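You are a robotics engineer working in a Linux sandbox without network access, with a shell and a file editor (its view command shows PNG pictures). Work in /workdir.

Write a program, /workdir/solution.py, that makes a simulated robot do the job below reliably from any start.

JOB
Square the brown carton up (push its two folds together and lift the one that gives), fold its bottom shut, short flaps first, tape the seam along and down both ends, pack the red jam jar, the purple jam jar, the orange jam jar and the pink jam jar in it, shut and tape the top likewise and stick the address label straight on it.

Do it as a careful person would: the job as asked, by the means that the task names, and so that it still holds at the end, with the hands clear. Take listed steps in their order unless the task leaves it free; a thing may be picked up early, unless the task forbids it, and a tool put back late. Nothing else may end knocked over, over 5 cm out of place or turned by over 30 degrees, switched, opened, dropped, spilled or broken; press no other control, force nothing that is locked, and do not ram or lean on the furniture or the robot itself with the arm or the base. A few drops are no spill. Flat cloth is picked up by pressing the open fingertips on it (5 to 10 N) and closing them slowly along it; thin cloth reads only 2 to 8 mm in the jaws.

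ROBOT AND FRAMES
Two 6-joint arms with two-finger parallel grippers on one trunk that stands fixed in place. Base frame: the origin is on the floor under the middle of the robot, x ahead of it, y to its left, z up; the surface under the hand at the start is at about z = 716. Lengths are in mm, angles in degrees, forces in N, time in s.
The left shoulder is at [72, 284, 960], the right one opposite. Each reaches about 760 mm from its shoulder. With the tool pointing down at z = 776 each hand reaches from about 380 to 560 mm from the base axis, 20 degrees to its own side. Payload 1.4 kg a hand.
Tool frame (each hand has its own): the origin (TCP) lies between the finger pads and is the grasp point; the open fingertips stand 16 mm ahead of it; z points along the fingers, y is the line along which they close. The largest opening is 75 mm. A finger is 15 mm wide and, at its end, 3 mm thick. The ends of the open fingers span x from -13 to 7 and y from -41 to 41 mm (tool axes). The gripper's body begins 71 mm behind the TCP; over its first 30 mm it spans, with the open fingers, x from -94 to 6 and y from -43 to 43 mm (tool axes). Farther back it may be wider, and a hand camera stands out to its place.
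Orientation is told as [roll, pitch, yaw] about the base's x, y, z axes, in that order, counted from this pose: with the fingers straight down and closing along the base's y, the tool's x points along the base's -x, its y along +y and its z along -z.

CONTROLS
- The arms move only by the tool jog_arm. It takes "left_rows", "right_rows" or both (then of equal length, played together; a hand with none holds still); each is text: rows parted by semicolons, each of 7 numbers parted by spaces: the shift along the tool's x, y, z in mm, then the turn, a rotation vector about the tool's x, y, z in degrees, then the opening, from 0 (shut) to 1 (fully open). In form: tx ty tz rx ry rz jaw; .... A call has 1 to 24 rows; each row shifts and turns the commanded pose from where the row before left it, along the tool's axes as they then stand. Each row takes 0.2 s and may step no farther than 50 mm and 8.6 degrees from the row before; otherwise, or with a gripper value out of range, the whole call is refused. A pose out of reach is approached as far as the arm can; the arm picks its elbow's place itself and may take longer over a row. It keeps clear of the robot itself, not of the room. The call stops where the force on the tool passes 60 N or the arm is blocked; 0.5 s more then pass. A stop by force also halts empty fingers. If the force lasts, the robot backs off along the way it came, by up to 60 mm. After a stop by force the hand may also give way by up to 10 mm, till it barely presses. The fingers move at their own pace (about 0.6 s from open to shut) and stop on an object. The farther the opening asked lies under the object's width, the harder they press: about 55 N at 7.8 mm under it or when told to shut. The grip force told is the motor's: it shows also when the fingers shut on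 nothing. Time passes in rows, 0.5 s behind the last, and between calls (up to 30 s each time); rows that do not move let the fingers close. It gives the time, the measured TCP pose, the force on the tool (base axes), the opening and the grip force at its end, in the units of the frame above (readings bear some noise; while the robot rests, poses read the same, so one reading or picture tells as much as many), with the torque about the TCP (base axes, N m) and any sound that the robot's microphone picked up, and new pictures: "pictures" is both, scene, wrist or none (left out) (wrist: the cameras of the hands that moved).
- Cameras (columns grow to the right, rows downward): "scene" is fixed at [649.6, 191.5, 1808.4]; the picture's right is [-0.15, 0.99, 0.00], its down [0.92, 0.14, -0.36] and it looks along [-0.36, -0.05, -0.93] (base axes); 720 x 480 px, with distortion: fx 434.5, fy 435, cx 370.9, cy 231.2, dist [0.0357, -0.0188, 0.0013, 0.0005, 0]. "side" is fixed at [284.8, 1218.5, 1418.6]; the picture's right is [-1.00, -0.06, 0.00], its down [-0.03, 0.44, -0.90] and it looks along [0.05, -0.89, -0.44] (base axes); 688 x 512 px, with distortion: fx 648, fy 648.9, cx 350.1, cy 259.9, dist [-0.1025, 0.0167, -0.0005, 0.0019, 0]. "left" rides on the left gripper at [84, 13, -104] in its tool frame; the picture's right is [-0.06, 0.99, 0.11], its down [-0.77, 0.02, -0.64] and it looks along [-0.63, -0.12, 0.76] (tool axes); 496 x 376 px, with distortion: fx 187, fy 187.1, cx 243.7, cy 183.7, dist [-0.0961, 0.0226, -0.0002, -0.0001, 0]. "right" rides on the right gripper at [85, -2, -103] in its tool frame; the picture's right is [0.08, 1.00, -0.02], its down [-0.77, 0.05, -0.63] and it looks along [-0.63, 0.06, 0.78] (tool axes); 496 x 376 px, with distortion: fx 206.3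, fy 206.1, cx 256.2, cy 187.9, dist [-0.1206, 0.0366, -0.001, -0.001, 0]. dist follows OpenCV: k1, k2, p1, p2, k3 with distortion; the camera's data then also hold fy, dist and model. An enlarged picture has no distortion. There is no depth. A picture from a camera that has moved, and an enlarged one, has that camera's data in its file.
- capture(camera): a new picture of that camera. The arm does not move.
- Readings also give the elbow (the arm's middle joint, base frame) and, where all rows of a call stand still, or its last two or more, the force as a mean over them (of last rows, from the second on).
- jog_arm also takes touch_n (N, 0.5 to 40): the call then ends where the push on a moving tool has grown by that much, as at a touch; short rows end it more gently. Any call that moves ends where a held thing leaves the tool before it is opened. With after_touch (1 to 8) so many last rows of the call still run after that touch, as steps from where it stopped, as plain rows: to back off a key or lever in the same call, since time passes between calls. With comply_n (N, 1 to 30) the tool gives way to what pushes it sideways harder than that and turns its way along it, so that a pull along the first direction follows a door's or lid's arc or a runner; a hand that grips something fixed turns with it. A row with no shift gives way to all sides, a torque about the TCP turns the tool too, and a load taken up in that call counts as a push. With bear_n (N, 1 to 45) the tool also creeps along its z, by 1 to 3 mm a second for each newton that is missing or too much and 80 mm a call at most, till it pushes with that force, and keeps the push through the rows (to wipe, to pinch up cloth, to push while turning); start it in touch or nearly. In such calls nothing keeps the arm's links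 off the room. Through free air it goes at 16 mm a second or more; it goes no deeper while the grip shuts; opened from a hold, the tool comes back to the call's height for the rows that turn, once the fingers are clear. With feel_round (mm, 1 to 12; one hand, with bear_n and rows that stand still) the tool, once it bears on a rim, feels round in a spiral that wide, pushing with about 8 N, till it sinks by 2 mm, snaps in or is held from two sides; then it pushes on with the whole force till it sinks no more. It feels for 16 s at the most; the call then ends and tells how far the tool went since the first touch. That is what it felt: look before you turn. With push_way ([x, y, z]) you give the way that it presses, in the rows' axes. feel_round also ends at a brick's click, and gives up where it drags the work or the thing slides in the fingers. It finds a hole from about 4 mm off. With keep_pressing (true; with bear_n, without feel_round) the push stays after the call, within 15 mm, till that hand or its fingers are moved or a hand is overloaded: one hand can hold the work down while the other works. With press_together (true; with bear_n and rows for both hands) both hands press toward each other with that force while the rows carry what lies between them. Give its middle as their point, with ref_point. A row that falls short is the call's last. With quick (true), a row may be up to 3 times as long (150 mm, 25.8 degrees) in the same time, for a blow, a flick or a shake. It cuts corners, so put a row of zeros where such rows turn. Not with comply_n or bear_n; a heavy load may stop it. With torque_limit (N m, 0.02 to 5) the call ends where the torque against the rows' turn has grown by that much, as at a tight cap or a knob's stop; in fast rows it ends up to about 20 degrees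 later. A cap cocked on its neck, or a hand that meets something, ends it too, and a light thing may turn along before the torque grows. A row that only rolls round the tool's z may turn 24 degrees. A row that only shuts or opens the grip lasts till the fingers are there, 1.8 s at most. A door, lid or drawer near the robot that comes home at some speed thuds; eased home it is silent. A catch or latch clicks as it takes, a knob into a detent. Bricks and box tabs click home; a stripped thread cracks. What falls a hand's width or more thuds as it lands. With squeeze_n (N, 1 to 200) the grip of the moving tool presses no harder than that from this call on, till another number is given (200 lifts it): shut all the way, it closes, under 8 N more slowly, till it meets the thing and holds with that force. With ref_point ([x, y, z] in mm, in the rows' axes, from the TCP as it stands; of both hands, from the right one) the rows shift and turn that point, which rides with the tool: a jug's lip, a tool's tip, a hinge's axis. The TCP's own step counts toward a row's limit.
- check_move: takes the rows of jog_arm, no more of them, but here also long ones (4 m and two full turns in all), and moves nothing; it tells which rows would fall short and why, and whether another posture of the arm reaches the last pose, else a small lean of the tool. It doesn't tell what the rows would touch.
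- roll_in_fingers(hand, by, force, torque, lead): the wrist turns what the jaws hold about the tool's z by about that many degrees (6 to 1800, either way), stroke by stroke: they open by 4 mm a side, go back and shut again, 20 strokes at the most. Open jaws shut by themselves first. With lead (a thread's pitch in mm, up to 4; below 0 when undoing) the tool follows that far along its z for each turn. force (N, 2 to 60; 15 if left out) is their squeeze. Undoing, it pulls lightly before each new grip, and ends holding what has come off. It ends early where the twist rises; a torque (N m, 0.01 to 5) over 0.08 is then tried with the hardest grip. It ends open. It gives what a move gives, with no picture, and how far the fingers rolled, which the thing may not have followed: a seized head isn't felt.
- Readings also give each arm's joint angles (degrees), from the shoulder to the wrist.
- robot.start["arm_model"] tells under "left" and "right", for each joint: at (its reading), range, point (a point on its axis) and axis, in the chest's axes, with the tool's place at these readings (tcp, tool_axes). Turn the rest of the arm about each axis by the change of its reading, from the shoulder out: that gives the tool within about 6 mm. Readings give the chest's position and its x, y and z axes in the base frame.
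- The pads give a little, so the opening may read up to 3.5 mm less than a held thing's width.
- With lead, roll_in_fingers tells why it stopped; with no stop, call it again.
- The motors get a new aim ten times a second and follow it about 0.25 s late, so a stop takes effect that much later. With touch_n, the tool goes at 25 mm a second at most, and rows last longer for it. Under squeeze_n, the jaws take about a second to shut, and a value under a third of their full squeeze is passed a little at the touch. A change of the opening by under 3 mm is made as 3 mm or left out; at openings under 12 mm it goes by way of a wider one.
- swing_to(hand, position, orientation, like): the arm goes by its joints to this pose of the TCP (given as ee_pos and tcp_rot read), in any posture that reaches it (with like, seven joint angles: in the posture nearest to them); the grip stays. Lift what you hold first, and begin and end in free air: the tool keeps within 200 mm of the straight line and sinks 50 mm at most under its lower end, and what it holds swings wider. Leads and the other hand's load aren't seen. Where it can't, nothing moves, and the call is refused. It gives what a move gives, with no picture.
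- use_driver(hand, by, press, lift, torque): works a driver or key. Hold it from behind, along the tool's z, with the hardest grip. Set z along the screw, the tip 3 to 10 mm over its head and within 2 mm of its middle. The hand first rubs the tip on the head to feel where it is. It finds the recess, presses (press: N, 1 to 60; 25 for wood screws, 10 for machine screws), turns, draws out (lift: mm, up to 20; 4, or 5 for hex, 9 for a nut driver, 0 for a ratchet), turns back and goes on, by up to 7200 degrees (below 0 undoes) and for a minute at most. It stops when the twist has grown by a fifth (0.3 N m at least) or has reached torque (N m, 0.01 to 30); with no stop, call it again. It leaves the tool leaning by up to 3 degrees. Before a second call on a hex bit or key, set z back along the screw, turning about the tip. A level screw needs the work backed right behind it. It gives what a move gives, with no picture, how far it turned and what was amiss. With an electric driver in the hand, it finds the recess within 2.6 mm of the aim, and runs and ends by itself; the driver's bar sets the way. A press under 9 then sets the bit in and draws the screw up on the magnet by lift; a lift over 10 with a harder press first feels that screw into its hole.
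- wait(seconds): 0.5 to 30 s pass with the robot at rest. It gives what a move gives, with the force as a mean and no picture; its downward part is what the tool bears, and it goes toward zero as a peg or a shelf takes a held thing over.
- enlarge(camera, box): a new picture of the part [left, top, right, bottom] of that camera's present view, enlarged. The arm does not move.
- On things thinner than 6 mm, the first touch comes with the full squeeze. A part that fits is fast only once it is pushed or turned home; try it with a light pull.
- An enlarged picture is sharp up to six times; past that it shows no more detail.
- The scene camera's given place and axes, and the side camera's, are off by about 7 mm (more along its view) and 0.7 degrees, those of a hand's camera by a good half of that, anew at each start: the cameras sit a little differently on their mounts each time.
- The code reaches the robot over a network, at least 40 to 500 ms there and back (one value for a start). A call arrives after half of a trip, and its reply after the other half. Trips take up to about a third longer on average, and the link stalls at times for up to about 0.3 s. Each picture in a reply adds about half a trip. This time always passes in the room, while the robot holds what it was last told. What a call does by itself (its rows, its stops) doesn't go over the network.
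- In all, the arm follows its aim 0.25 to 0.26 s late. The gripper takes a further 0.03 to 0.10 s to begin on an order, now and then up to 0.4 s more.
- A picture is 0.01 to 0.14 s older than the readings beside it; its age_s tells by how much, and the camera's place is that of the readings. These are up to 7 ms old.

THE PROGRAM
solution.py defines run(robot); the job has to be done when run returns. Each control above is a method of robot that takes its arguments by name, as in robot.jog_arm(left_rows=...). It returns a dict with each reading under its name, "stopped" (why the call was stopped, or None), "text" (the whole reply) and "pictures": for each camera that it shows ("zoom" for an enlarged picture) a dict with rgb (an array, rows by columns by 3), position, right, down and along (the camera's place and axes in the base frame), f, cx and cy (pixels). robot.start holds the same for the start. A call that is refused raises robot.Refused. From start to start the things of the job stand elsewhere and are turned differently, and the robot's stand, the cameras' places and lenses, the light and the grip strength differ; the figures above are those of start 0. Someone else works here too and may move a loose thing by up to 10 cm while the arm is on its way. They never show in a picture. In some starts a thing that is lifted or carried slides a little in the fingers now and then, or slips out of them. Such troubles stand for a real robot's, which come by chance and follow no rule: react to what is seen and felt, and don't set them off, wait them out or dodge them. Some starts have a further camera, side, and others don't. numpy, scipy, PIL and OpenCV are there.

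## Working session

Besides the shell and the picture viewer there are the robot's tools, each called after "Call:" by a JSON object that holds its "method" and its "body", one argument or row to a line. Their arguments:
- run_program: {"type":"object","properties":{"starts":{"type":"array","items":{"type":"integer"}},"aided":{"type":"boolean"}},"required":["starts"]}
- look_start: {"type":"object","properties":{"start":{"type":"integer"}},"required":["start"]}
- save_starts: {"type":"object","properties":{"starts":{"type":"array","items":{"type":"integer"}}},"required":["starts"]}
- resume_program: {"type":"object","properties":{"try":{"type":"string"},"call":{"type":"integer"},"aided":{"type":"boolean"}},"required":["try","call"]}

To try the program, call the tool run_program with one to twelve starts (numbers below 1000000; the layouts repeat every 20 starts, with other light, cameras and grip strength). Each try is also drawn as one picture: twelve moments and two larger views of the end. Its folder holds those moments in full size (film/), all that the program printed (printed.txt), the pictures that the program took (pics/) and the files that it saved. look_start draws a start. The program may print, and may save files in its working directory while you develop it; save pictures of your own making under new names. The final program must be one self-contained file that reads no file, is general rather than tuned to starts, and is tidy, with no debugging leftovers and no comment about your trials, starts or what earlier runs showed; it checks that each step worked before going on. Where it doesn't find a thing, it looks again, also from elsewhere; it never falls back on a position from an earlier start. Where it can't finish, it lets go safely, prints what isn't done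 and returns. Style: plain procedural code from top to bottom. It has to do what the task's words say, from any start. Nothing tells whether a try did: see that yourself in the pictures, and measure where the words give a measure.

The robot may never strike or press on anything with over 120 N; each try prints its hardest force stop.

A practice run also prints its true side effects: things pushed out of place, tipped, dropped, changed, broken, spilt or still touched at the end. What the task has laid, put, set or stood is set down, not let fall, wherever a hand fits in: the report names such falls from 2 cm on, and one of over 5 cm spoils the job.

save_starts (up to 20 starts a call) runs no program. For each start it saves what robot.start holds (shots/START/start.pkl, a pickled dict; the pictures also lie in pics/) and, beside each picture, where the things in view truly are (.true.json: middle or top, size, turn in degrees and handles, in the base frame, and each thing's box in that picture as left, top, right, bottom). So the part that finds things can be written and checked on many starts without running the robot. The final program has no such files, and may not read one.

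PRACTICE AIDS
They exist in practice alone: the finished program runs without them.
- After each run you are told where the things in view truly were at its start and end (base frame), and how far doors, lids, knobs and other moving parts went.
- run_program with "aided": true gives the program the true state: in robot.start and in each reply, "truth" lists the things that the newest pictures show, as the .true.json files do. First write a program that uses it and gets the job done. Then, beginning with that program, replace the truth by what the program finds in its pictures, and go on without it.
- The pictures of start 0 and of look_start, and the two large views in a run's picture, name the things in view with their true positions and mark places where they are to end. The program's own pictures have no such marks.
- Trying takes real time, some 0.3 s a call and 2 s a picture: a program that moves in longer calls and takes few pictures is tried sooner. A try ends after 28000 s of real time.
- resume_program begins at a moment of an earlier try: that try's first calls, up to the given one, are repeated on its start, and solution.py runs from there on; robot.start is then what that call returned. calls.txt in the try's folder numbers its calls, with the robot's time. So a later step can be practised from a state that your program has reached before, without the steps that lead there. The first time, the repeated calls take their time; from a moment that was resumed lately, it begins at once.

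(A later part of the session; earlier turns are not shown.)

```bash
cd /workdir && cat src/c_vision.py src/d_survey.py
```

```text
# ---------------------------------------------------------------- pictures

def look(robot, camera, around=None, reach=250.0):
    """A picture with all that is needed to measure in it; the scene camera can enlarge the part around a point."""
    if around is None:
        picture = robot.capture(camera=camera)["pictures"][camera]
    else:
        whole = S["scene"]
        pixels = project(whole, around + reach * np.vstack([np.eye(3), -np.eye(3)]) @ whole["axes"].T)
        box = np.clip([pixels.min(axis=0), pixels.max(axis=0)], 0, whole["rgb"].shape[1::-1])
        picture = robot.enlarge(camera=camera, box=[int(edge) for edge in box.ravel()])["pictures"]["zoom"]
    view = {"camera": camera, "rgb": picture["rgb"], "middle": vec(picture["cx"], picture["cy"]),
            "focal": vec(picture["f"], picture.get("fy", picture["f"])), "dist": vec(*picture.get("dist", np.zeros(5))),
            "told": (vec(*picture["position"]), np.column_stack([picture[key] for key in ("right", "down", "along")])),
            "arms": {hand: (motor_angles(hand), opening(hand) / 75) for hand in HANDS}}
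    keep_view(view)  #DEV
    return develop(view)


def camera_pose(view):
    """Where a camera truly was, by what is known of the joints' and the mounts' errors."""
    camera, (eye, A) = view["camera"], view["told"]
    eye, A = eye + A @ S["mount"][camera][:3], A @ from_rotvec(S["mount"][camera][3:])
    if camera in HANDS:
        q = view["arms"][camera][0]
        (told, true), (T, R) = forward(camera, np.array([q, q + misread(camera, q)]))
        eye, A = rectified(camera, eye, A)
        eye, A = true + R @ T.T @ (eye - told), R @ T.T @ A
    return eye, A


def develop(view):
    """Adds the camera's true pose, the arms, and the colours as they differ from the table's."""
    view["eye"], view["axes"] = camera_pose(view)
    spheres = np.vstack([balls(hand, q + misread(hand, q), jaw) for hand, (q, jaw) in view["arms"].items()])
    view["balls"] = spheres[norm(spheres[:, :3] - view["eye"]) > spheres[:, 3] + 30]
    light = np.log(cv2.GaussianBlur(view["rgb"].astype(np.float32), (0, 0), 0.8) + 4)
    hues = np.dstack([light[..., 0] - light[..., 1], light[..., 1] - light[..., 2], light.mean(axis=2)])
    view["tint"] = S["tint"].get(view["camera"], vec(-0.07, 0.2, 4.6))
    seen = sample(hues, project(view, table_grid(np.arange(280, 620, 8), np.arange(-400, 500, 8))))
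    seen = seen[np.abs(seen - view["tint"]) @ vec(1, 0.3, 0.1) < (0.1 if view["camera"] in S["tint"] else 0.3)]
    if len(seen) > 300:
        cool = seen[:, 0] - seen[:, 1] / 3
        view["tint"] = np.median(seen[np.abs(cool - np.percentile(cool, 25)) < 0.04], axis=0)
    view["hues"] = hues - view["tint"]
    return view


def table_grid(xs, ys, height=0.0):
    return np.stack(np.meshgrid(xs, ys, [S["table"] + height], indexing="ij"), axis=-1)[:, :, 0]


def project(view, points):
    """The pixels of points; not a number for those behind the camera or far to its side."""
    d = (points - view["eye"]) @ view["axes"]
    depth = np.where(d[..., 2] > 0.38 * norm(d), d[..., 2], np.nan)
    x, y, (k1, k2, p1, p2, k3) = d[..., 0] / depth, d[..., 1] / depth, view["dist"]
    r = x * x + y * y
    g = 1 + r * (k1 + r * (k2 + r * k3))
    bent = np.stack([x * g + 2 * p1 * x * y + p2 * (r + 2 * x * x), y * g + p1 * (r + 2 * y * y) + 2 * p2 * x * y], axis=-1)
    return view["middle"] + view["focal"] * bent


def sample(image, pixels):
    """An image's values at a grid of pixels; not a number outside it."""
    pixels = np.nan_to_num(pixels, nan=-9).astype(np.float32)
    return cv2.remap(image.astype(np.float32, copy=False), pixels[..., 0], pixels[..., 1], cv2.INTER_LINEAR, borderValue=(np.nan,) * 3)


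def hidden(view, points, spare=3.0):
    """Which points an arm hides."""
    rays, middles = points - view["eye"], view["balls"][:, :3] - view["eye"]
    along = unit(rays) @ middles.T
    nearest = np.clip(along, 0, norm(rays)[..., None])
    return (norm(middles) ** 2 - 2 * along * nearest + nearest ** 2 < (view["balls"][:, 3] + spare) ** 2).any(axis=-1)


def in_sight(view, points):
    pixels = project(view, points)
    return ((pixels > 4) & (pixels < vec(*view["rgb"].shape[1::-1]) - 5)).all(axis=-1) & ~hidden(view, points)


# Each colour test is above zero for its colour.

def brown(hues):
    return np.minimum(hues[..., 0] / 0.35, (hues[..., 0] + hues[..., 1]) / 0.58) - 0.5


def card(hues):
    return np.minimum(brown(hues), 0.65 - hues[..., 1])


def green(hues):
    return np.minimum(0.085 - np.abs(hues[..., 0] - hues[..., 1] / 3), 0.3 - np.abs(hues[..., 1])) * 6


def red(hues):
    return np.minimum(hues[..., 0] - 0.55, hues[..., 0] - hues[..., 1] - 0.48)


def yellow(hues):
    return hues[..., 1] - 0.6


def white(hues):
    return np.minimum(hues[..., 2] - 0.22, 0.3 - np.abs(hues[..., 0] + hues[..., 1]))


# ---------------------------------------------------------------- finding things

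CELL = 4.0
MAP_X, MAP_Y = np.arange(60, 900, CELL), np.arange(-720, 760, CELL)


def from_above(view, colour, height=0.0):
    """A map of the table as if all in view lay at one height: 1 for the colour, -1 for others, 0 where it isn't seen."""
    points = table_grid(MAP_X, MAP_Y, height)
    return (np.nan_to_num(np.clip(8 * colour(sample(view["hues"], project(view, points))), -1, 1)) * ~hidden(view, points)).astype(np.float32)


def stamp(shape, yaw, reach):
    """A shape, given as a function of its own x and y, drawn on the map's cells."""
    x, y = np.mgrid[-reach:reach + 1:CELL, -reach:reach + 1:CELL]
    return shape(x * cos(yaw) + y * sin(yaw), y * cos(yaw) - x * sin(yaw)).astype(np.float32)


def oblong(x, y, length, width):
    return 1.0 * ((np.abs(x) < length / 2) & (np.abs(y) < width / 2))


def best_match(seen, shape, yaws, reach):
    """How well a shape of signed weights fits a map at best (1 is perfect), and its x, y and yaw there."""
    found = []
    for yaw in yaws:
        weights = stamp(shape, yaw, reach)
        _, score, _, (j, i) = cv2.minMaxLoc(cv2.filter2D(seen, -1, weights / np.abs(weights).sum(), borderType=cv2.BORDER_CONSTANT))
        found.append((score, MAP_X[i], MAP_Y[j], yaw))
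    score, *place = max(found)
    return score, vec(*place)


def pierced(view, points, slabs):
    """Which rays from the camera through the points meet a slab."""
    middles, A, halves = slabs
    start = np.einsum("sj,sjk->sk", view["eye"] - middles, A)
    way = np.einsum("nj,sjk->nsk", points - view["eye"], A) + 1e-9
    one, two = (-halves - start) / way, (halves - start) / way
    return (np.maximum(np.minimum(one, two).max(axis=2), 0) < np.maximum(one, two).min(axis=2)).any(axis=1)


def covered(view, slabs, spare=4.0):
    """A map of where slabs hide the table."""
    points = table_grid(MAP_X, MAP_Y)
    return pierced(view, points.reshape(-1, 3), (*slabs[:2], slabs[2] + spare)).reshape(points.shape[:2])


def on_slabs(slabs, which, local):
    return slabs[0][which] + np.einsum("njk,nk->nj", slabs[1][which], local)


def outline_marks(view, colour, slabs, reach):
    """Points on the slabs' outline, each with the nearest edge of the image across it: slab, place on it, normal, pixel."""
    rim = [(k, *(side * np.eye(3)[1 - run]), *np.eye(3)[run], t)
           for k, half in enumerate(slabs[2]) for run in (0, 1) for side in (1, -1)
           for t in np.linspace(-half[run], half[run], 3 + int(half[run] / 4.5))[1:-1]]
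    rim = np.array(rim)
    which, out, run = rim[:, 0].astype(int), rim[:, 1:4], rim[:, 4:7]
    local = out * slabs[2][which] + run * rim[:, 7:]
    across = unit(np.cross(np.einsum("nj,njk->nk", on_slabs(slabs, which, local) - view["eye"], slabs[1][which]), run))
    across *= np.sign((across * out).sum(axis=1))[:, None]
    local[:, 2] = np.sign(across[:, 2]) * slabs[2][which, 2]
    points, beside = on_slabs(slabs, which, local), on_slabs(slabs, which, local + across / 4)
    keep = in_sight(view, points) & ~pierced(view, beside, slabs) & ~pierced(view, on_slabs(slabs, which, local + 5 * across), slabs)
    which, local, run, points, beside = which[keep], local[keep], run[keep], points[keep], beside[keep]
    if not keep.any():
        return which, local, np.zeros((0, 2)), np.zeros((0, 2))
    pixels = project(view, points)
    normal = unit(project(view, on_slabs(slabs, which, local + run)) - pixels)[:, ::-1] * (1, -1)
    normal *= 4 * ((project(view, beside) - pixels) * normal).sum(axis=1)[:, None]
    steps = np.linspace(-reach, reach, 41)
    values = colour(sample(view["hues"], pixels[:, None] + steps[:, None] * normal[:, None]))
    before, after = values[:, :-1], values[:, 1:]
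    edges = np.where((before > 0) & (after <= 0), steps[:-1] + before / (before - after + 1e-9) * reach / 20, np.inf)
    edge = edges[np.arange(len(edges)), np.abs(edges).argmin(axis=1)]
    pixels += np.where(np.isfinite(edge), edge, np.nan)[:, None] * normal
    steps = np.linspace(-4, 4, 17)
    for _ in range(2):
        hues = sample(view["hues"], pixels[:, None] + steps[:, None] * unit(normal)[:, None])
        fall = np.maximum(-np.diff(np.clip(colour(hues) + 0.5, 0, 1.3) * np.exp(hues[..., 2])), 1e-4) ** 3
        pixels += (fall @ (steps[1:] - 0.25) / fall.sum(axis=1))[:, None] * unit(normal)
    return which, local, normal, pixels


def misfit(view, slabs, marks):
    """How many millimetres each mark lies outside its edge."""
    which, local, normal, pixels = marks
    return ((project(view, on_slabs(slabs, which, local)) - pixels) * normal).sum(axis=1) / (normal ** 2).sum(axis=1)


def fit(views, colour, model, guess, doubt, reaches):
    """Fits the numbers of a model of slabs to the outline of a colour. Gives them, their covariance and the share of the outline found."""
    numbers, free = guess.astype(float), np.flatnonzero(doubt)
    for reach in reaches:
        marks = [outline_marks(view, colour, model(numbers), reach) for view in views]

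        def misses(trial):
            slabs = model(trial)
            return np.concatenate([misfit(view, slabs, found) for view, found in zip(views, marks)])

        miss = misses(numbers)
        slopes = np.column_stack([misses(numbers + 0.1 * np.eye(len(guess))[k]) - miss for k in free]) / 0.1
        seen = np.isfinite(slopes).all(axis=1)
        miss, slopes, change = miss[seen], slopes[seen], np.zeros(len(free))
        for width in (reach, reach / 2, reach / 3, reach / 4, reach / 4):
            weighted = slopes.T / (1 + ((miss + slopes @ change) / width) ** 2) ** 2 / (2 + reach)
            cover = np.linalg.inv(weighted @ slopes + np.diag(1 / doubt[free] ** 2))
            change = -cover @ (weighted @ miss + (numbers - guess)[free] / doubt[free] ** 2)
        numbers[free] += change
    draw_fit(views, model(numbers), marks)  #DEV
    return numbers, cover, (np.abs(miss + slopes @ change) < 2.5).sum() / max(len(seen), 12)


# ---------------------------------------------------------------- the carton

# The carton's numbers: the middle of its front wall, its turn (yaw, tip, roll), the angle between its walls,
# and the angles of the bottom flaps and the top flaps on the front, right, back and left wall.
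PLACE, YAW, TIP, ROLL, SKEW, BOTTOM, TOP = slice(0, 3), 3, 4, 5, 6, slice(7, 11), slice(11, 15)
CARD = 3.5
HALF_LONG, HALF_SHORT, HALF_HIGH, FLAP = 101.75, 76.75, 48.2, 76.2


def carton_axes(numbers):
    return about(2, numbers[YAW]) @ about(0, numbers[TIP]) @ about(1, numbers[ROLL])


def carton_slabs(numbers):
    """The four walls and eight flaps as middles, axes and half sizes."""
    skew = numbers[SKEW]
    rise, long, short = vec(cos(skew), 0, sin(skew)), 100 + sin(skew) * CARD / 2, 75 + sin(skew) * CARD / 2
    layer = UP * CARD * max(cos(skew), 0) ** 2
    middles = np.array([0 * X, long * X + short * rise, 2 * short * rise + layer, short * rise - long * X + layer])
    A = about(1, -vec(0, skew, 180, 180 + skew))
    widths, hinges = vec(100, 75, 100, 75), HALF_HIGH - vec(0, 3.8, 0, 3.8)
    slabs = [(middles, A, np.column_stack([widths, hinges, np.full(4, CARD / 2)]))]
    for end, angles in ((-1, numbers[BOTTOM]), (1, numbers[TOP])):
        F = A @ about(0, end * angles)
        slabs.append((middles + end * (hinges[:, None] * Y + FLAP / 2 * F[..., 1]), F,
                      np.column_stack([widths - 3, np.full(4, FLAP / 2), np.full(4, CARD / 2)])))
    middles, A, halves = map(np.concatenate, zip(*slabs))
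    return numbers[PLACE] + middles @ carton_axes(numbers).T, carton_axes(numbers) @ A, halves


def upper_face(numbers):
    """The upper face of the flat carton, as slabs without thickness."""
    middles, A, halves = (part[[2, 3, 6, 7, 10, 11]] for part in carton_slabs(numbers))
    return middles + UP * CARD / 2, A, halves * (1, 1, 0.01)


def find_flat_carton(view):
    """The numbers of the flat carton in a picture of the whole table, or None."""
    score, (x, y, yaw) = best_match(from_above(view, card), lambda x, y: 3 * oblong(x, y, 350, 249) - 2 * oblong(x, y, 382, 281),
                                    np.arange(-150, -30, 3), 240)
    if score < 0.5:
        return None
    guess = np.r_[x - 75 * cos(yaw), y - 75 * sin(yaw), S["table"] + CARD / 2, yaw, 0, 0, 2, np.zeros(8)]
    return fit([view], brown, upper_face, guess, np.r_[20, 20, 0, 5, np.zeros(11)], (16, 10))[0]


# ---------------------------------------------------------------- the other things

# In the tape gun's own axes: x from the handle to the nose, z up as it lies, counted from the middle of the tape's width.
GUN_HEIGHT, HUB, HANDLE, ROLLER = 25.0, vec(37, 11, 0), vec(-91, -17, 0), vec(142, -48, 0)
GUN_BALLS = np.array([(x, -17, 0, 17) for x in range(-145, -20, 24)] + [(37 + 27 * cos(k), 11 + 27 * sin(k), 2, 30) for k in range(0, 360, 45)]
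                     + [(-25, -20, -8, 20), (70, -42, -8, 20), (105, -25, 0, 24), (128, -52, 0, 25), (138, -42, 0, 22)], float)
FEEDER_HEIGHT, TRAY_FLOOR = 75.0, 5.5
JAR_SHAPE = 2.84       # a jar's height over its lid's radius


def joined(*parts):
    return tuple(map(np.concatenate, zip(*parts)))


def slab(middle, A, half):
    return middle[None], A[None], vec(*half)[None]


def disc(middle, radius, A=np.eye(3)):
    return np.tile(middle, (8, 1)), A @ about(2, np.arange(0, 180, 22.5)), np.tile(vec(radius, radius / 5, 0.1), (8, 1))


def lying(place, height):
    """The middle and axes of a thing at x, y and yaw on the table."""
    return vec(*place[:2], S["table"] + height), about(2, place[2])


def gun_red(middle, A):
    return joined(slab(middle + A @ HANDLE, A, (66, 11.5, 10)), disc(middle + A @ (HUB + 25 * UP), 36.5, A))


def gun_boxes(place):
    middle, A = lying(place, GUN_HEIGHT)
    return [(middle + A @ at, A, half) for at, half in ((HANDLE, vec(68, 14, 16)), (HUB, vec(52, 52, 33)), (vec(115, -40, 0), vec(40, 32, 28)))]


def find_gun(robot, view):
    def shape(x, y):
        off = np.hypot(x - HUB[0], y - HUB[1])
        return 1.5 * (off < 36) - 0.5 * (off < 52) + 2 * oblong(x + 91, y + 17, 130, 24) - 0.5 * oblong(x + 91, y + 17, 150, 56)

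    score, place = best_match(from_above(view, red, 38), shape, np.arange(-180, 180, 5), 172)
    if score > 0.45:
        near = look(robot, "scene", lying(place, 30)[0], 190) if view["camera"] == "scene" else view
        place, _, share = fit([near], red, lambda x: gun_red(*lying(x, GUN_HEIGHT)), place, vec(10, 10, 5), (10, 5, 3))
        log("gun", fm(place, 1), "%.2f %.2f" % (score, share))  #DEV
        return place if share > 0.5 else None


def find_label(robot, view, height=FEEDER_HEIGHT):
    score, place = best_match(from_above(view, white, height), lambda x, y: 1.7 * oblong(x, y, 114, 76) - 0.7 * oblong(x, y, 146, 112),
                              np.arange(-85, 95, 5), 96)
    if score > 0.45:
        near = look(robot, "scene", lying(place, height)[0], 120) if view["camera"] == "scene" else view
        place, _, share = fit([near], white, lambda x: slab(*lying(x, height), (57, 38, 0.1)), place, vec(10, 10, 5), (8, 4, 3))
        log("label", fm(place, 1), "%.2f %.2f" % (score, share))  #DEV
        return place if share > 0.5 else None


def feeder_boxes(place):
    middle, A = lying(place, FEEDER_HEIGHT)
    return [(middle + A @ vec(26, 0, -38), A, vec(60, 61, 38)), (middle, A, vec(57, 38, 1))]


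def tray_boxes(place):
    return [(*lying(place, 8), vec(place[3], place[3], 16) / 2)]


def find_tray(_, view):
    seen = -from_above(view, green, 10) * (S["on table"] > 0)
    seen[covered(view, carton_slabs(S["carton"])) | (MAP_Y > 100)] = -1
    found = []
    for size in range(172, 220, 8):
        score, place = best_match(seen, lambda x, y: 4 * oblong(x, y, size, size) - 3 * oblong(x, y, size + 28, size + 28), np.arange(-45, 45, 3), 168)
        found.append((score, *place, size - 8))
    log("tray", fm(max(found), 2))  #DEV
    return vec(*max(found)[1:]) if max(found)[0] > 0.5 else None


def find_lids(view, around, reach, height, radii=np.arange(21, 28, 0.5)):
    """The round edges of a lid's size near a place, as x, y, z and radius, the clearest first."""
    steps, (x, y), found = np.arange(-reach, reach + 1.0), np.mgrid[-30:31, -30:31], []
    points = table_grid(around[0] + steps, around[1] + steps, height)
    light = cv2.GaussianBlur(np.log(sample(view["rgb"], project(view, points)) + 10), (0, 0), 0.6)
    edges = np.nan_to_num(((np.gradient(light, axis=0) + 1j * np.gradient(light, axis=1)) ** 2).sum(axis=2))
    edges /= np.abs(edges) + 0.01
    for radius in radii:
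        ring = np.exp(-(np.hypot(x, y) - radius) ** 2 + 2j * np.arctan2(y, x))
        score = (cv2.filter2D(edges.real, -1, ring.real) + cv2.filter2D(edges.imag, -1, ring.imag)) / np.abs(ring).sum()
        peaks = (score > 0.48) & (score == cv2.dilate(score, np.ones((9, 9))))
        found += [(value, *point, radius) for value, point in zip(score[peaks], points[peaks])]
    lids = []
    for value, *lid in sorted(found, reverse=True):
        if all(norm(known[:2] - lid[:2]) > 40 for known in lids):
            tell_lid(view, value, lid)  #DEV
            lids.append(vec(*lid))
    return lids


def largest_patch(mask):
    """The corners, in x and y, of the hull round a map's largest patch."""
    patch = max(cv2.findContours(mask.astype(np.uint8), cv2.RETR_EXTERNAL, cv2.CHAIN_APPROX_SIMPLE)[0], key=cv2.contourArea, default=None)
    if patch is None or cv2.contourArea(patch) * CELL ** 2 < 12000:
        return np.zeros((0, 2))
    return cv2.approxPolyDP(cv2.convexHull(patch), 2, True)[:, 0, ::-1] * CELL + (MAP_X[0], MAP_Y[0])


def find_placard(view, known):
    """A box that holds the placard, leaning back from the line of its foot."""
    pale = from_above(view, lambda hues: np.minimum(hues[..., 0] - hues[..., 1] / 3 - 0.05, -yellow(hues))) > 0
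    pale &= ~known & (S["on table"] > 8) & (MAP_X > 500)[:, None]
    corners = largest_patch(cv2.morphologyEx(cv2.medianBlur(pale.astype(np.uint8), 7), cv2.MORPH_OPEN, np.ones((7, 7))))
    sides = [(one, two) for one, two in zip(corners, np.roll(corners, 1, axis=0)) if abs(one[1] - two[1]) > 180]
    if not sides:
        return [(vec(800, 0, S["table"]), np.eye(3), vec(200, 600, 280))]
    one, two = sorted(min(sides, key=lambda side: side[0][0] + side[1][0]), key=lambda corner: corner[1])
    A = about(2, atan(*(two - one)[::-1]) - 90) @ about(1, 15)
    return [(vec(*(one + two) / 2, S["table"]) + A @ vec(60, 0, 150), A, vec(60, norm(two - one) / 2 + 15, 150))]


def find_cloth(view):
    corners = largest_patch((from_above(view, yellow) > 0) & (S["on table"] > 0) & (MAP_X > 500)[:, None])
    if len(corners) < 3:
        return []
    middle, size, yaw = cv2.minAreaRect(corners.astype(np.float32))
    return [(*lying((*middle, yaw), 8), vec(*size, 16) / 2)]


def find_bench():
    """A box for the higher furniture that begins at the table's right end."""
    top = table_grid(MAP_X, MAP_Y)[S["on table"] > 0]
    right, left = (top[np.abs(top[:, 1] - y) < CELL, 0].min() for y in (-250, 350))
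    A = about(2, atan(right - left, 600))
    return [(A @ vec(400, (top @ A)[:, 1].min() - 295, S["table"]), A, vec(700, 300, 175))]


def distance_inside(mask):
    inner, outer = (cv2.distanceTransform(part.astype(np.uint8), cv2.DIST_L2, 5) for part in (mask, ~mask))
    return (inner - outer) * CELL


def on_map(chart, points):
    i, j = (np.clip(np.rint((points[..., k] - axis[0]) / CELL).astype(int), 0, len(axis) - 1) for k, axis in enumerate((MAP_X, MAP_Y)))
    return chart[i, j]


def find_table(view):
    """A map of how far each place lies inside the table's edge."""
    bare = cv2.medianBlur(from_above(view, green), 3) > 0
    count, labels, sizes, _ = cv2.connectedComponentsWithStats(cv2.morphologyEx(bare.astype(np.uint8), cv2.MORPH_OPEN, np.ones((3, 3))))
    middle = np.unique(labels[(MAP_X > 300) & (MAP_X < 650)][:, np.abs(MAP_Y) < 380])
    bare = np.isin(labels, [k for k in middle if k and sizes[k, cv2.CC_STAT_AREA] > 300])
    hull = cv2.fillConvexPoly(np.zeros(bare.shape, np.uint8), cv2.convexHull(np.argwhere(bare)[:, ::-1].astype(np.int32)), 1)
    return distance_inside(hull > 0)


# ---------------------------------------------------------------- getting to know the arms

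def survey_postures(robot, hand, points, steepness, distance, count):
    """Postures far apart from each other, on the hand's own side, from which its camera sees some points."""
    view, side = look(robot, hand), 1 if hand == "left" else -1
    q = np.random.default_rng(1).uniform((-60, -15, 40, -78, 25, -112), (60, 85, 165, 78, 155, 112), (30000, 6))
    spheres = balls(hand, q)
    q = q[(room(spheres, hand).min(axis=0) > 40) & ((side * spheres[..., 1] - spheres[..., 3]).min(axis=1) > 45)]
    p, R = forward(hand, view["arms"][hand][0])
    eye, A = R.T @ (view["eye"] - p), R.T @ view["axes"]
    sights = []
    for p, R, spheres in zip(*forward(hand, q), balls(hand, q)):
        trial = dict(view, eye=p + R @ eye, axes=R @ A, balls=spheres[:16])
        away = trial["eye"] - points.mean(axis=0)
        steep = unit(away)[2]
        sights.append(in_sight(trial, points).mean() - 3 * abs(steep - np.clip(steep, *steepness)) - max(0, norm(away) - distance) / 300)
    q = q[np.array(sights) >= min(0.78, np.sort(sights)[-60])]
    scaled, chosen = q / vec(25, 25, 30, 40, 35, 70), [0]
    for _ in range(count):
        chosen.append(norm(scaled[:, None] - scaled[chosen]).min(axis=1).argmax())
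    return sorted(q[chosen[1:]], key=lambda one: one[5])


def sighting(view):
    """The flat carton's pose in a camera's own axes, with the weights that its six numbers deserve, or None."""
    doubt = np.r_[30, 30, 30, 5, 5, 5, np.zeros(9)]
    numbers, cover, share = fit([develop(view)], brown, upper_face, S["carton"], doubt, (60, 30, 15, 8, 4, 4))
    log("sight", view["n"], view["camera"], fm((numbers - S["carton"])[:6], 1), fm(np.sqrt(np.diag(cover)), 1), "%.2f" % share)  #DEV
    if share < 0.6:
        return None
    A, arm = carton_axes(numbers), np.radians(numbers[PLACE] - view["eye"])
    spin, wobble = np.eye(6), np.eye(6)
    spin[3:, 3:], wobble[:3, 3:] = A[:, [2, 0, 1]], np.cross(arm, np.eye(3))
    cover = 2 * spin @ cover @ spin.T + wobble * vec(0.7, 0.7, 0.7, 0.15, 0.15, 0.15) ** 2 @ wobble.T * (view["camera"] in HANDS)
    return view, (numbers[PLACE] - view["eye"]) @ view["axes"], view["axes"].T @ A, np.linalg.inv(np.linalg.cholesky(cover))


def calibrate(views):
    """Finds the arms' and the cameras' errors that make all pictures agree on the flat carton. Gives the pictures that do."""
    sightings = [found for found in map(sighting, views) if found]
    # For each arm: the joints' offsets, the base's shift and tilt, the camera's shift and turn. Then the scene camera's, and the hand cameras' scale.
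    usual = np.r_[np.tile(np.r_[0, 0.25, 0.3, np.zeros(7), -0.7, np.zeros(6)], 2), np.zeros(6), 1.008]
    spread = np.r_[np.tile(np.repeat([0.5, 2.2, 20, 0.3, 3, 0.25], [3, 3, 3, 2, 3, 3]), 2), 4, 4, 10, 0.45, 0.45, 0.45, 0.01]

    def misses(x):
        parts = [(x[4:] - usual) / spread]
        S["carton"][:4], S["mount"]["scene"] = x[:4], x[38:44]
        for hand, arm in zip(HANDS, x[4:38].reshape(2, -1)):
            S["offsets"][hand], S["mount"][hand] = arm[:6], arm[11:]
            S["base"][hand] = BASE[hand] + arm[6:9], from_rotvec(vec(*arm[9:11], 0))
            ahead = BASE[hand] + vec(280, 0, -100)
            parts.append((forward(hand, joints(hand, *rectified(hand, ahead, DOWN_POSE)) + arm[:6])[0] - ahead - 3 * UP) / 4)
        for view, place, A, weights in sightings:
            eye, C = camera_pose(view)
            parts.append(weights @ np.r_[eye + C @ place * x[44] ** (view["camera"] in HANDS) - x[:3], rotvec(C @ A @ about(2, -x[3]))])
        return np.concatenate(parts)

    solved = least_squares(misses, np.r_[S["carton"][:4], usual], loss="soft_l1", f_scale=2.0, ftol=1e-4, x_scale=np.r_[5, 5, 5, 1, spread])
    left_over = norm(misses(solved.x)[len(usual) + 6:].reshape(-1, 6))
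    S["table"] = S["carton"][2] - CARD / 2
    log("calib", fm(S["carton"][:4], 1), fm(left_over), "scale %.3f" % solved.x[44], *[fm(a, 1) for a in solved.x[4:38].reshape(2, -1)])  #DEV
    return [view for (view, *_), miss in zip(sightings, left_over) if miss < 8]


def overview(robot):
    """A picture of the whole table, with the arms out of the way."""
    swing(robot, aside("left"), aside("right"))
    S["scene"] = look(robot, "scene")
    return S["scene"]


def watching(hand, point, aside=0.0):
    """A waypoint from which a hand's camera, held high and some degrees to the side, looks toward a place."""
    way = about(2, aside) @ unit((point - BASE[hand]) * (1, 1, 0))
    place = vec(*(BASE[hand] + 270 * way)[:2], S["table"] + 290)
    return tip(hand, place, lean(way, 5, about(2, -1.5 * aside) @ -way))


def look_down(robot, hand, point):
    swing(robot, **{hand: watching(hand, point)})
    return look(robot, hand)


def search(robot, name, finder, hand, view=None):
    """What a finder gives: from the picture at hand, else from a clear overview, else from a hand's camera."""
    side = 1 if hand == "left" else -1
    for take in (lambda: view or look(robot, "scene"), lambda: overview(robot),
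                 lambda: look_down(robot, hand, vec(450, 150 * side, 0)), lambda: look_down(robot, hand, vec(450, 450 * side, 0))):
        found = finder(robot, take())
        if found is not None:
            return found
    raise Trouble("the %s was not found" % name)


def get_to_know_arms(robot):
    """Looks at the flat carton from many postures, which shows the arms' and cameras' errors and the table's height."""
    S["things"] = {"low things": [(vec(500, 0, 700), np.eye(3), vec(500, 900, 130))], "placard": [(vec(900, 0, 700), np.eye(3), vec(320, 900, 320))],
                   "bench": [(vec(300, -900, 700), np.eye(3), vec(600, 440, 200))]}
    grip(robot, 0.0, 0.0)
    for _ in range(3):
        S["carton"] = search(robot, "carton", lambda _, view: find_flat_carton(view), "left", overview(robot))
        middle = S["carton"][PLACE] + 75 * carton_axes(S["carton"])[:, 0]
        views = [look(robot, "scene", middle, 260)]
        angles = np.arange(0, 360, 15)
        rim = np.column_stack([np.clip(250 * cos(angles), -180, 180), np.clip(180 * sin(angles), -130, 130), 0 * angles])
        for pair in zip(*[survey_postures(robot, hand, middle + rim @ carton_axes(S["carton"]).T, (0.55, 1), 480, 12) for hand in HANDS]):
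            swing(robot, *[(*forward(hand, q), 0.0) for hand, q in zip(HANDS, pair)])
            S["reading"] = robot.wait(seconds=0.5)
            views += [look(robot, hand) for hand in HANDS]
        calibrate(views)
        good = calibrate(views)
        tints = {camera: [view["tint"] for view in good if view["camera"] == camera] for camera in S["mount"]}
        if tints["scene"] and min(len(tints[hand]) for hand in HANDS) >= 8:
            S["tint"] = {camera: np.median(seen, axis=0) for camera, seen in tints.items()}
            return
    raise Trouble("the pictures of the carton do not agree")


def find_jars(robot, view, count):
    """The lids of the jars that are still to be packed; their size tells their height."""
    tray = lying(S["tray"], 40)[0]
    near = look(robot, "scene", tray, 210) if view["camera"] == "scene" else view
    height, (middle, A) = 74, carton_frame()
    for _ in range(2):
        lids = [lid for lid in find_lids(near, tray, 210, height) if box_gap(lid[None], middle, A, HALF_BULK) > -35][:count]
        if len(lids) < count:
            return None
        height = TRAY_FLOOR + JAR_SHAPE * np.mean(lids, axis=0)[3]
    return lids


def jar_boxes(lids):
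    return [(lid[:3] - UP * 37, about(2, yaw), vec(27, 12, 37)) for lid in lids for yaw in (0, 45, 90, 135)]


def see_jars(robot, view, count):
    S["tray"] = search(robot, "tray", find_tray, "right", view)
    lids = search(robot, "set of jars", lambda robot, view: find_jars(robot, view, count), "right", view)
    S["things"].update(tray=tray_boxes(S["tray"]), jars=jar_boxes(lids))
    return lids


def take_stock(robot):
    """Finds all things on the table."""
    view = overview(robot)
    S["on table"] = find_table(view)
    S["gun"] = search(robot, "tape gun", find_gun, "left", view)
    S["label"] = search(robot, "label", find_label, "left", view)
    see_jars(robot, view, 4)
    S["things"] = {"gun": gun_boxes(S["gun"]), "feeder": feeder_boxes(S["label"]), "tray": S["things"]["tray"], "jars": S["things"]["jars"]}
    known = covered(view, joined(carton_slabs(S["carton"]), *[slab(*box) for boxes in S["things"].values() for box in boxes]), 10)
    S["things"].update(placard=find_placard(view, known), cloth=find_cloth(view), bench=find_bench())
```

```bash
cd /workdir && cat dev/devlib2.py dev/dry.py dev/dry2.py dev/ed.py dev/v.py dev/tr.py; cat /tmp/t2.txt
```

```text
import pickle, os, json, time, zlib
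from PIL import Image
DEV = {"n": 0, "t0": time.time(), "draw": False, "keep": True, "k": 0, "truth": []}
np.set_printoptions(precision=1, suppress=True, linewidth=200)


def log(*a):
    with open("log.txt", "a") as fh:
        print("[%d]" % DEV["n"], *a, file=fh)


class Counting:
    def __init__(self, robot):
        self._r = robot
        self.start = robot.start
        self.Refused = robot.Refused

    def __getattr__(self, name):
        f = getattr(self._r, name)

        def g(**k):
            if name == "jog_arm" and "sent" in S: save_state()
            r = f(**k)
            DEV["n"] += 1
            if "truth" in r:
                DEV["truth"] = r["truth"]
            for line in r["text"].split("\n"):
                if name in ("jog_arm", "wait") and not line.startswith(("left_", "right_", "clock", "chest", "left joints", "right joints", "stops so")):
                    log("   >>", line[:200])
            return r
        return g


def save_state():
    os.makedirs("state", exist_ok=True)
    s = dict(S)
    s["reading"] = {k: v for k, v in S["reading"].items() if k not in ("pictures", "truth")}
    if "scene" in s:
        s["scene"] = {k: v for k, v in s["scene"].items() if k != "hues"}
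        s["scene"]["rgb"] = s["scene"]["rgb"][:, :, :0]
    pickle.dump(s, open("state/%d.pkl" % DEV["n"], "wb"))


def after_call(reply):
    with open("moves.pkl", "ab") as fh:
        pickle.dump((DEV["n"], reply["clock"], {h: (S["sent"][h], motor_angles(h), S["aim"][h], DEV["tracks"].get(h)) for h in HANDS}, DEV["truth"]), fh)
    save_state()


def begin(robot, resume=None):
    robot = Counting(robot)
    if resume:
        n = max(k for k in (int(f[:-4]) for f in os.listdir("/workdir/runs/%s/state" % resume[0])) if k <= resume[1])
        S.update(pickle.load(open("/workdir/runs/%s/state/%d.pkl" % (resume[0], n), "rb")))
        DEV["n"] = resume[1]
    DEV["truth"] = robot.start.get("truth", [])
    return robot


def keep_view(view):
    view["n"], view["truth"] = DEV["n"], DEV["truth"]
    if DEV["keep"]:
        os.makedirs("views", exist_ok=True)
        v = dict(view, rgb=cv2.imencode(".jpg", view["rgb"], [cv2.IMWRITE_JPEG_QUALITY, 97, cv2.IMWRITE_JPEG_SAMPLING_FACTOR, cv2.IMWRITE_JPEG_SAMPLING_FACTOR_444])[1], truth=DEV["truth"])
        pickle.dump(v, open("views/%03d_%s.pkl" % (DEV["n"], view["camera"]), "wb"))


def load_view(path):
    v = pickle.load(open(path, "rb"))
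    v["rgb"] = cv2.imdecode(v["rgb"], 1)
    return develop(v)


def draw_fit(views, slabs, marks):
    if not DEV["draw"]:
        return
    os.makedirs("my", exist_ok=True)
    for view, (which, local, normal, pixels) in zip(views, marks):
        im = view["rgb"].copy()
        for m, A, h in zip(*slabs):
            ring = np.vstack([np.linspace(a, b, 8) for a, b in (((1, 1, 0), (1, -1, 0)), ((1, -1, 0), (-1, -1, 0)), ((-1, -1, 0), (-1, 1, 0)), ((-1, 1, 0), (1, 1, 0)))])
            uv = project(view, m + (ring * h) @ A.T)
            if np.isfinite(uv).all():
                cv2.polylines(im, [(uv * 8).astype(np.int32)], False, (255, 255, 255), 1, cv2.LINE_AA, 3)
        for p, e in zip(pixels, misfit(view, slabs, (which, local, normal, pixels))):
            if np.isfinite(p).all():
                cv2.circle(im, tuple(int(round(x)) for x in p), 2, (0, 255, 0) if abs(e) < 2.5 else (255, 0, 255), -1)
        Image.fromarray(im).save("my/%03d_%s.jpg" % (view["n"], view["camera"]), quality=85)


def check_tracks(tracks):
    DEV["tracks"] = {h: t[:, :6].astype(np.float32) for h, t in tracks.items()}
    B = {h: balls(h, tracks[h][:, 6:12], tracks[h][-1, 12]) if h in tracks else balls(h, S["aim"][h][:6], S["aim"][h][6]) for h in HANDS}
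    for h, t in tracks.items():
        if DEV.get("lean" + h, 0) > DEV.get("tell lean", 7): log("   ~lean", h[0], DEV["lean" + h])
        DEV["lean" + h] = 0
        m = margin(t[1:, :6])
        if m.min() <= 0:
            log("   !! LIMIT", h, m.argmin(), "/", len(t), t[1 + m.argmin(), 6:12])
        g = box_gap(B[h], *beam(h))
        if g.min() < 1:
            log("   !! BEAM", h, g.argmin(), "/", len(t), round(g.min()))
    g = balls_gap(B["left"], B["right"])
    if g.min() < 5:
        log("   !! ARMS", g.argmin(), "/", len(g), round(g.min()))


def truth(name):
    for t in DEV["truth"]:
        if t["name"] == name:
            return t


def fm(v, d=0):
    return "(" + ",".join("%.*f" % (d, x + 0.0) for x in v) + ")"


PARTS = ['brown carton'] + ['brown carton %s wall' % w for w in ('right', 'back', 'left')] + ['brown carton %s %s flap' % (w, e) for e in ('bottom', 'top') for w in ('front', 'right', 'back', 'left')]


def true_carton(T=None, guess=None):
    """Carton numbers from the truth (missing flaps keep the guess)."""
    T = {t["name"]: t for t in (DEV["truth"] if T is None else T)}
    x = np.array(S["carton"] if guess is None else guess, float)
    for i, n in enumerate(PARTS):
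        if n in T and "now" in T[n]:
            if i > 3: x[3 + i] = T[n]["now"]
            else: x[SKEW] = 180 - T[n]["now"] if i == 2 else T[n]["now"]
    k = [i for i, n in enumerate(PARTS) if n in T]
    if len(k) < 4: return x * np.nan
    x[:6] = least_squares(lambda y: (carton_slabs(np.r_[y, x[6:]])[0][k] - [T[PARTS[i]]["centre"] for i in k]).ravel().tolist() + [y[5] * .05], x[:6]).x
    return x


def best_true(numbers):
    """The truth, told in the same labels as the given numbers."""
    T = {}
    for t in DEV.get("truths", []): T.update({k["name"]: k for k in t})
    k = [i for i, n in enumerate(PARTS) if n in T]
    if len(k) < 4: return None
    P = np.array([T[PARTS[i]]["centre"] for i in k], float)
    ang = np.array([T[n].get("now", 0.0) if n in T else np.nan for n in PARTS], float)
    sk = np.nanmean([ang[1], 180 - ang[2], ang[3]]) if np.isfinite(ang[1:4]).any() else numbers[SKEW]
    best = None
    for walls, swap, skew in (((0, 1, 2, 3), 0, sk), ((2, 3, 0, 1), 0, sk), ((0, 3, 2, 1), 1, 180 - sk), ((2, 1, 0, 3), 1, 180 - sk)):
        src = list(walls) + [4 + 4 * swap + w for w in walls] + [8 - 4 * swap + w for w in walls]
        x = np.r_[numbers[:6], skew, np.nan_to_num(ang[src[4:]])]
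        mine = [src.index(i) for i in k]
        r = least_squares(lambda y: np.r_[(carton_slabs(np.r_[y, x[6:]])[0][mine] - P).ravel(), (y[5] - numbers[5]) * (30 if abs(numbers[4]) > 60 else .05)], x[:6])
        c = norm(carton_slabs(x)[0][mine] - P).mean() + 3 * np.sqrt(r.cost / len(k))
        if best is None or c < best[0]: best = c, np.r_[r.x, skew, ang[src[4:]]]
    return best[1]


def brief(x):
    return fm(x[:3]) + " y%.0f t%.0f r%.0f sk%.0f " % tuple(x[3:7]) + fm(x[7:11]) + fm(x[11:])


def tell_carton(views, numbers, doubt, cover, shares):
    DEV["truths"] = [v["truth"] for v in views]
    t = best_true(numbers)
    with open("fits.pkl", "ab") as fh:
        pickle.dump(([(v["n"], v["camera"]) for v in views], S["carton"].copy(), doubt, numbers, t), fh)
    log("see", len(views), brief(numbers), fm(shares, 2), "sd%.1f" % np.sqrt(cover[0, 0] + cover[1, 1]), "" if t is None else "ERR " + brief(numbers - t))


def hands():
    return " ".join("%s%s F%s g%.0f" % (h[0].upper(), fm(fingertip(h) - UP * S["table"]), fm(felt(h)), opening(h)) for h in HANDS)


def peek(robot, tag, cams=("scene",)):
    if not DEV.get("peek", True) or "truth" not in robot.start:
        return log("@", tag, hands())
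    DEV["truths"] = [look(robot, c, *((carton_slabs(S["carton"])[0].mean(axis=0), 300) if c == "scene" else ()))["truth"] for c in cams]
    t = best_true(S["carton"])
    log("@", tag, "" if t is None else brief(t), hands())


def leaned(hand, n):
    DEV["lean" + hand] = max(DEV.get("lean" + hand, 0), n)


def peek_gun(robot, tag, frame=None):
    o = []
    if DEV.get("peek", True) and "truth" in robot.start:
        DEV["truths"] = [look(robot, "left" if frame is None else "scene")["truth"]]
        t = truth("red tape gun")
        if t: o = ["gun", fm(t["centre"]), "y%.0f t%.0f" % (t["yaw"], t["tilt"])]
        c = best_true(S["carton"]) if t and frame is not None else None
        if c is not None:
            C, m = about(2, c[YAW]), carton_slabs(np.nan_to_num(c))[0][:4].mean(axis=0)
            o = ["gun", fm((t["centre"] - m) @ C - 3 * Y), "y%.0f t%.0f" % (wrap(t["yaw"] - c[YAW], 180), t["tilt"]), "carton", fm((m - frame[0]) @ frame[1]), "y%.0f" % (c[YAW] - S["carton"][YAW])]
        if t and len(S["load"]["left"][0]):
            p, R = pose("left"); o += ["in hand", fm(S["in hand"][1].T @ (R.T @ (t["centre"] - p) - S["in hand"][0]))]
    if frame is not None:
        at = S["in hand"][0] + S["in hand"][1] @ (ROLLER + vec(0, -2.5, 4))
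        o += ["roller", fm((fingertip("left", at) - frame[0]) @ frame[1]), "F", fm(felt("left", at) @ frame[1]), "R", fm((fingertip("right") - frame[0]) @ frame[1])]
    log("@", tag, *o, "g%.1f" % opening("left"), S["heard"][-4:])


def tell_lid(view, value, lid):
    T = [(norm(vec(*t["centre"][:2]) - lid[:2]), k, t) for k, t in enumerate(t for t in view["truth"] if t["name"] == "jam jar")]
    e = min(T, key=lambda x: x[0]) if T else None
    log("lid " if view["camera"] == "scene" else "LID", "%.2f" % value, fm(lid, 1), *(("#%d" % e[1], "ERR", fm(vec(*lid[:3]) - (*e[2]["centre"][:2], e[2]["foot_top_z"][1]))) if e else ()))


def peek_jars(robot, tag, frame=None):
    o = []
    if DEV.get("peek", True) and "truth" in robot.start:
        look(robot, "right")
        p, R = pose("right")
        for k, t in enumerate(t for t in DEV["truth"] if t["name"] == "jam jar"):
            if norm(t["centre"] - p) < 50: o += ["in hand #%d" % k, fm((t["centre"] - p) @ R)]
            if frame and norm(t["centre"] - frame[0]) < 110: o += [fm((t["centre"] - frame[0]) @ frame[1]) + "t%.0f z%.0f" % (t["tilt"], t["foot_top_z"][0] - S["table"])]
    log("@", tag, *o, "g%.1f" % opening("right"), "F", fm(felt("right")))


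def peek_label(robot, tag, frame=None):
    o = []
    if DEV.get("peek", True) and "truth" in robot.start:
        look(robot, "scene", fingertip("left") if frame is None else frame[0], 160)
        if not truth("address label"): look(robot, "left")
        t = truth("address label")
        if t: o = [fm(t["centre"] if frame is None else (t["centre"] - frame[0]) @ frame[1]), "y%.0f t%.0f" % (wrap(t["yaw"] + 90 - (S["label"][2] if frame is None else S["carton"][YAW]), 180), t["tilt"]), t["foot_top_z"]]
    log("@", tag, *o, hands())


def where(e):
    import traceback
    return " ".join("%s:%d" % (f.name, f.lineno) for f in traceback.extract_tb(e.__traceback__)[1:])
"""Runs solution.py on an ideal stand-in, to find reach problems and typos."""
import sys,os,pickle,json,re,glob,io,contextlib,shutil
import numpy as np
sys.path.insert(0,'/workdir'); import solution as M
from scipy.spatial.transform import Rotation
src=open('/workdir/solution.py').read()
m=re.search(r"begin\(robot, *\('(\w+)', *(\d+)\)\)",src)
s=int(m.group(1).split('start')[1]) if m else int(sys.argv[1])
st=pickle.load(open(f'/workdir/shots/{s%20}/start.pkl','rb'))
sys.path.insert(0,'/workdir/dev'); from maps import things
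tr=things(s%20)
if m:
    for l in open(f'/workdir/runs/{m.group(1)}/truth.jsonl'):
        d=json.loads(l)
        if d['n']<=int(m.group(2)): tr=list({**{t['name']+(str(i) if t['name']=='jam jar' else ''):t for i,t in enumerate(tr)},**{t['name']:t for t in d['truth'] if t['name']!='jam jar'}}.values())
class Fake:
    class Refused(Exception): pass
    start=dict(st,truth=tr); cur=None; t=0
    def rep(s):
        r={'stopped':None,'text':'','clock':s.t,'truth':tr}
        if s.cur is None: s.cur={h:list(M.S['aim'][h]) for h in M.HANDS}
        for h,(p,R,j) in s.cur.items():
            r[h+'_ee_pos']=list(p); r[h+'_tcp_rot']=list(Rotation.from_matrix(R@M.DOWN_POSE).as_euler('xyz',degrees=True)); r[h+'_ft_force']=[0,0,0]; r[h+'_finger_gap']=j*75; r[h+'_wrist_torque']=[0,0,0]
        return r
    def jog_arm(s,**k):
        s.rep()
        for h in M.HANDS:
            rows=k.get(h+'_rows')
            if rows:
                n=len(rows.split(';'))
                for row in rows.split(';'):
                    v=np.array(row.split(),float); p,R,_=s.cur[h]
                    assert np.linalg.norm(v[:3])<=50 and np.linalg.norm(v[3:6])<=8.6 and 0<=v[6]<=1,row
                    s.cur[h]=[p+R@v[:3],R@M.from_rotvec(v[3:6]),v[6]]
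        s.t+=1+.2*n
        return s.rep()
    def wait(s,seconds): s.t+=seconds; return s.rep()
    def capture(s,camera): return {'text':'','pictures':st['pictures'],'truth':tr}
    def enlarge(s,camera,box): return {'text':'','pictures':{'zoom':st['pictures'][camera]},'truth':tr}
shutil.rmtree('/tmp/dry',ignore_errors=True); os.makedirs('/tmp/dry'); os.chdir('/tmp/dry')
import warnings; warnings.simplefilter('ignore')
f=Fake(); b=io.StringIO()
try:
    with contextlib.redirect_stdout(b): M.run(f)
finally:
    print('\n'.join(l for l in b.getvalue().split('\n') if '!!' in l or l.startswith('#'))); print('dry time',round(f.t))
exec(open('/workdir/dev/off.py').read())
def setup(s):
    R=Fake(s); S.clear(); S.update(pickle.load(open(f'/workdir/out/lay{s}.pkl','rb'))); S['load']={h:EMPTY for h in HANDS}; S['reading']=R.r
    S['sent']={h:motor_angles(h) for h in HANDS}; [take_aim(h,0) for h in HANDS]; note_carton(S['carton']); DEV['n']=0
    return Counting(R)
see_carton=lambda robot,*a,**k: note_carton(S['carton'])
peek=lambda *a:None
after_call=lambda r:None
exec(open('/workdir/dev/d2.py').read())
see_gun=lambda robot: lying(S['gun'],GUN_HEIGHT)
peek_gun=peek_label=peek_jars=peek
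see_label=lambda robot: lying(S["label"],75)
_op=opening
opening=lambda h: max(_op(h),20)
LOG=[]
def home_in(robot,frame,holds,touch=0,step=8.0,**o): work(robot,frame,holds,step=step,**o); return frame
log=lambda *a: LOG.append('[%d]'%DEV['n']+' '.join(map(str,a)).strip())
def show(place,holds,height=0):
    W=waypoints(lying(vec(*place),height),holds); Q={h:state_of(h,w[0]) for h,w in W.items()}; B={h:balls(h,q[:6],q[6]) for h,q in Q.items()}
    o=[]
    for h in B: 
        g=box_gap(B[h][:,None],*BEAM); o+=[h[0],fm(Q[h][:6]),'beam %.0f:%d'%(g.min(),g.argmin())]
    if len(B)==2:
        g=norm(B['left'][:,None,:3]-B['right'][None,:,:3])-B['left'][:,None,3]-B['right'][None,:,3]; o+=['arms %.0f'%g.min(),np.array(np.unravel_index(g.argmin(),g.shape))]
    print(place,*o)
if __name__=='__main__':
  for s in eval(sys.argv[2]) if len(sys.argv)>2 else range(20):
    robot=setup(s); LOG.clear(); t=time.time()
    try: exec(sys.argv[1])
    except Trouble as e:
        import traceback; LOG.append('TROUBLE %s %s'%(e,[(f.name,f.lineno) for f in traceback.extract_tb(e.__traceback__)[2:-1]]))
    print(s,'%.0fs'%(time.time()-t),*LOG)
import glob
def F(k): return glob.glob('/workdir/src/%s_*.py'%k)[0] if len(k)==1 else '/workdir/'+k
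def rep(k,a,b,n=1):
    s=open(F(k)).read(); assert s.count(a)>=1 and (n==0 or s.count(a)==n),(k,a,s.count(a)); open(F(k),'w').write(s.replace(a,b))
def fn(k,name,text):
    "replace (or delete) a top-level function"
    import re
    s=open(F(k)).read(); m=re.search(r'^def %s\(.*?(?=^\S|\Z)'%name,s,re.S|re.M); assert m,name
    tail=s[m.end():]; body=text.strip('\n')
    open(F(k),'w').write((s[:m.start()]+(body+'\n\n\n' if body else '')+tail).rstrip('\n')+'\n')
# usage: v.py cols width run:call[,call...] ...   (montage of kept views -> out/a.png)
import sys,glob,pickle,cv2
from PIL import Image,ImageDraw
cols,w=int(sys.argv[1]),int(sys.argv[2]); ims=[]
for a in sys.argv[3:]:
    r,cs=a.split(':'); r=r.replace('/','_start')
    for c in cs.split(','):
        for f in glob.glob('/workdir/runs/%s/views/%03d_*'%(r,int(c))):
            i=Image.fromarray(cv2.imdecode(pickle.load(open(f,'rb'))['rgb'],1)); i=i.resize((w,int(i.height*w/i.width)),Image.LANCZOS)
            ImageDraw.Draw(i).text((3,3),r+' '+c,fill=(255,255,0)); ims.append(i)
rows=[ims[k:k+cols] for k in range(0,len(ims),cols)]; hs=[max(i.height for i in r) for r in rows]
M=Image.new('RGB',(w*cols,sum(hs)))
for j,r in enumerate(rows):
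    for k,i in enumerate(r): M.paste(i,(k*w,sum(hs[:j])))
M.save('/workdir/out/a.png')
# usage: tr.py run/start from to : hands per call in the carton's frame of the first call
exec(open('/workdir/dev/off.py').read())
r=sys.argv[1]; state(r,int(sys.argv[2])); o,A=carton_frame(); last=None
for n in range(int(sys.argv[2]),int(sys.argv[3])+1):
    if state(r,n)!=n: continue
    s=[]
    for h in HANDS:
        p,R=forward(h,S['aim'][h][:6]); s+=[h[0],fm((fingertip(h)-o)@A),'aim',fm((p+R@FINGERTIP-o)@A),'F',fm(felt(h)@A)]
    if s!=last: print(n,*s)
    last=s
overview=lambda r: swing(r,aside("left"),aside("right"))
check_label=lambda r:None
tape_ran=lambda: S["heard"].append("snap") or True
S["taken"]={}
S["spot"],m=work_spot()
note_carton(resting(lying(S["spot"], ON_FLAPS)[0], (S["spot"][2], 90, 0), 90, 0, np.zeros(4)))
for st in (ready_gun,shut_and_tape,turn_over,shut_and_tape,return_gun,stick_label):
    LOG.append('|'+st.__name__[:3]); st(robot)
    if st is turn_over: S["things"].pop("jars")
LOG[:]=[re.sub(r'\d+ / \d+ |!! ','',l) for l in LOG if 'lag' not in l and 'label g' not in l and 'off' not in l and 'park' not in l and not ('ARMS' in l and int(l.split()[-1])>-12)]
```

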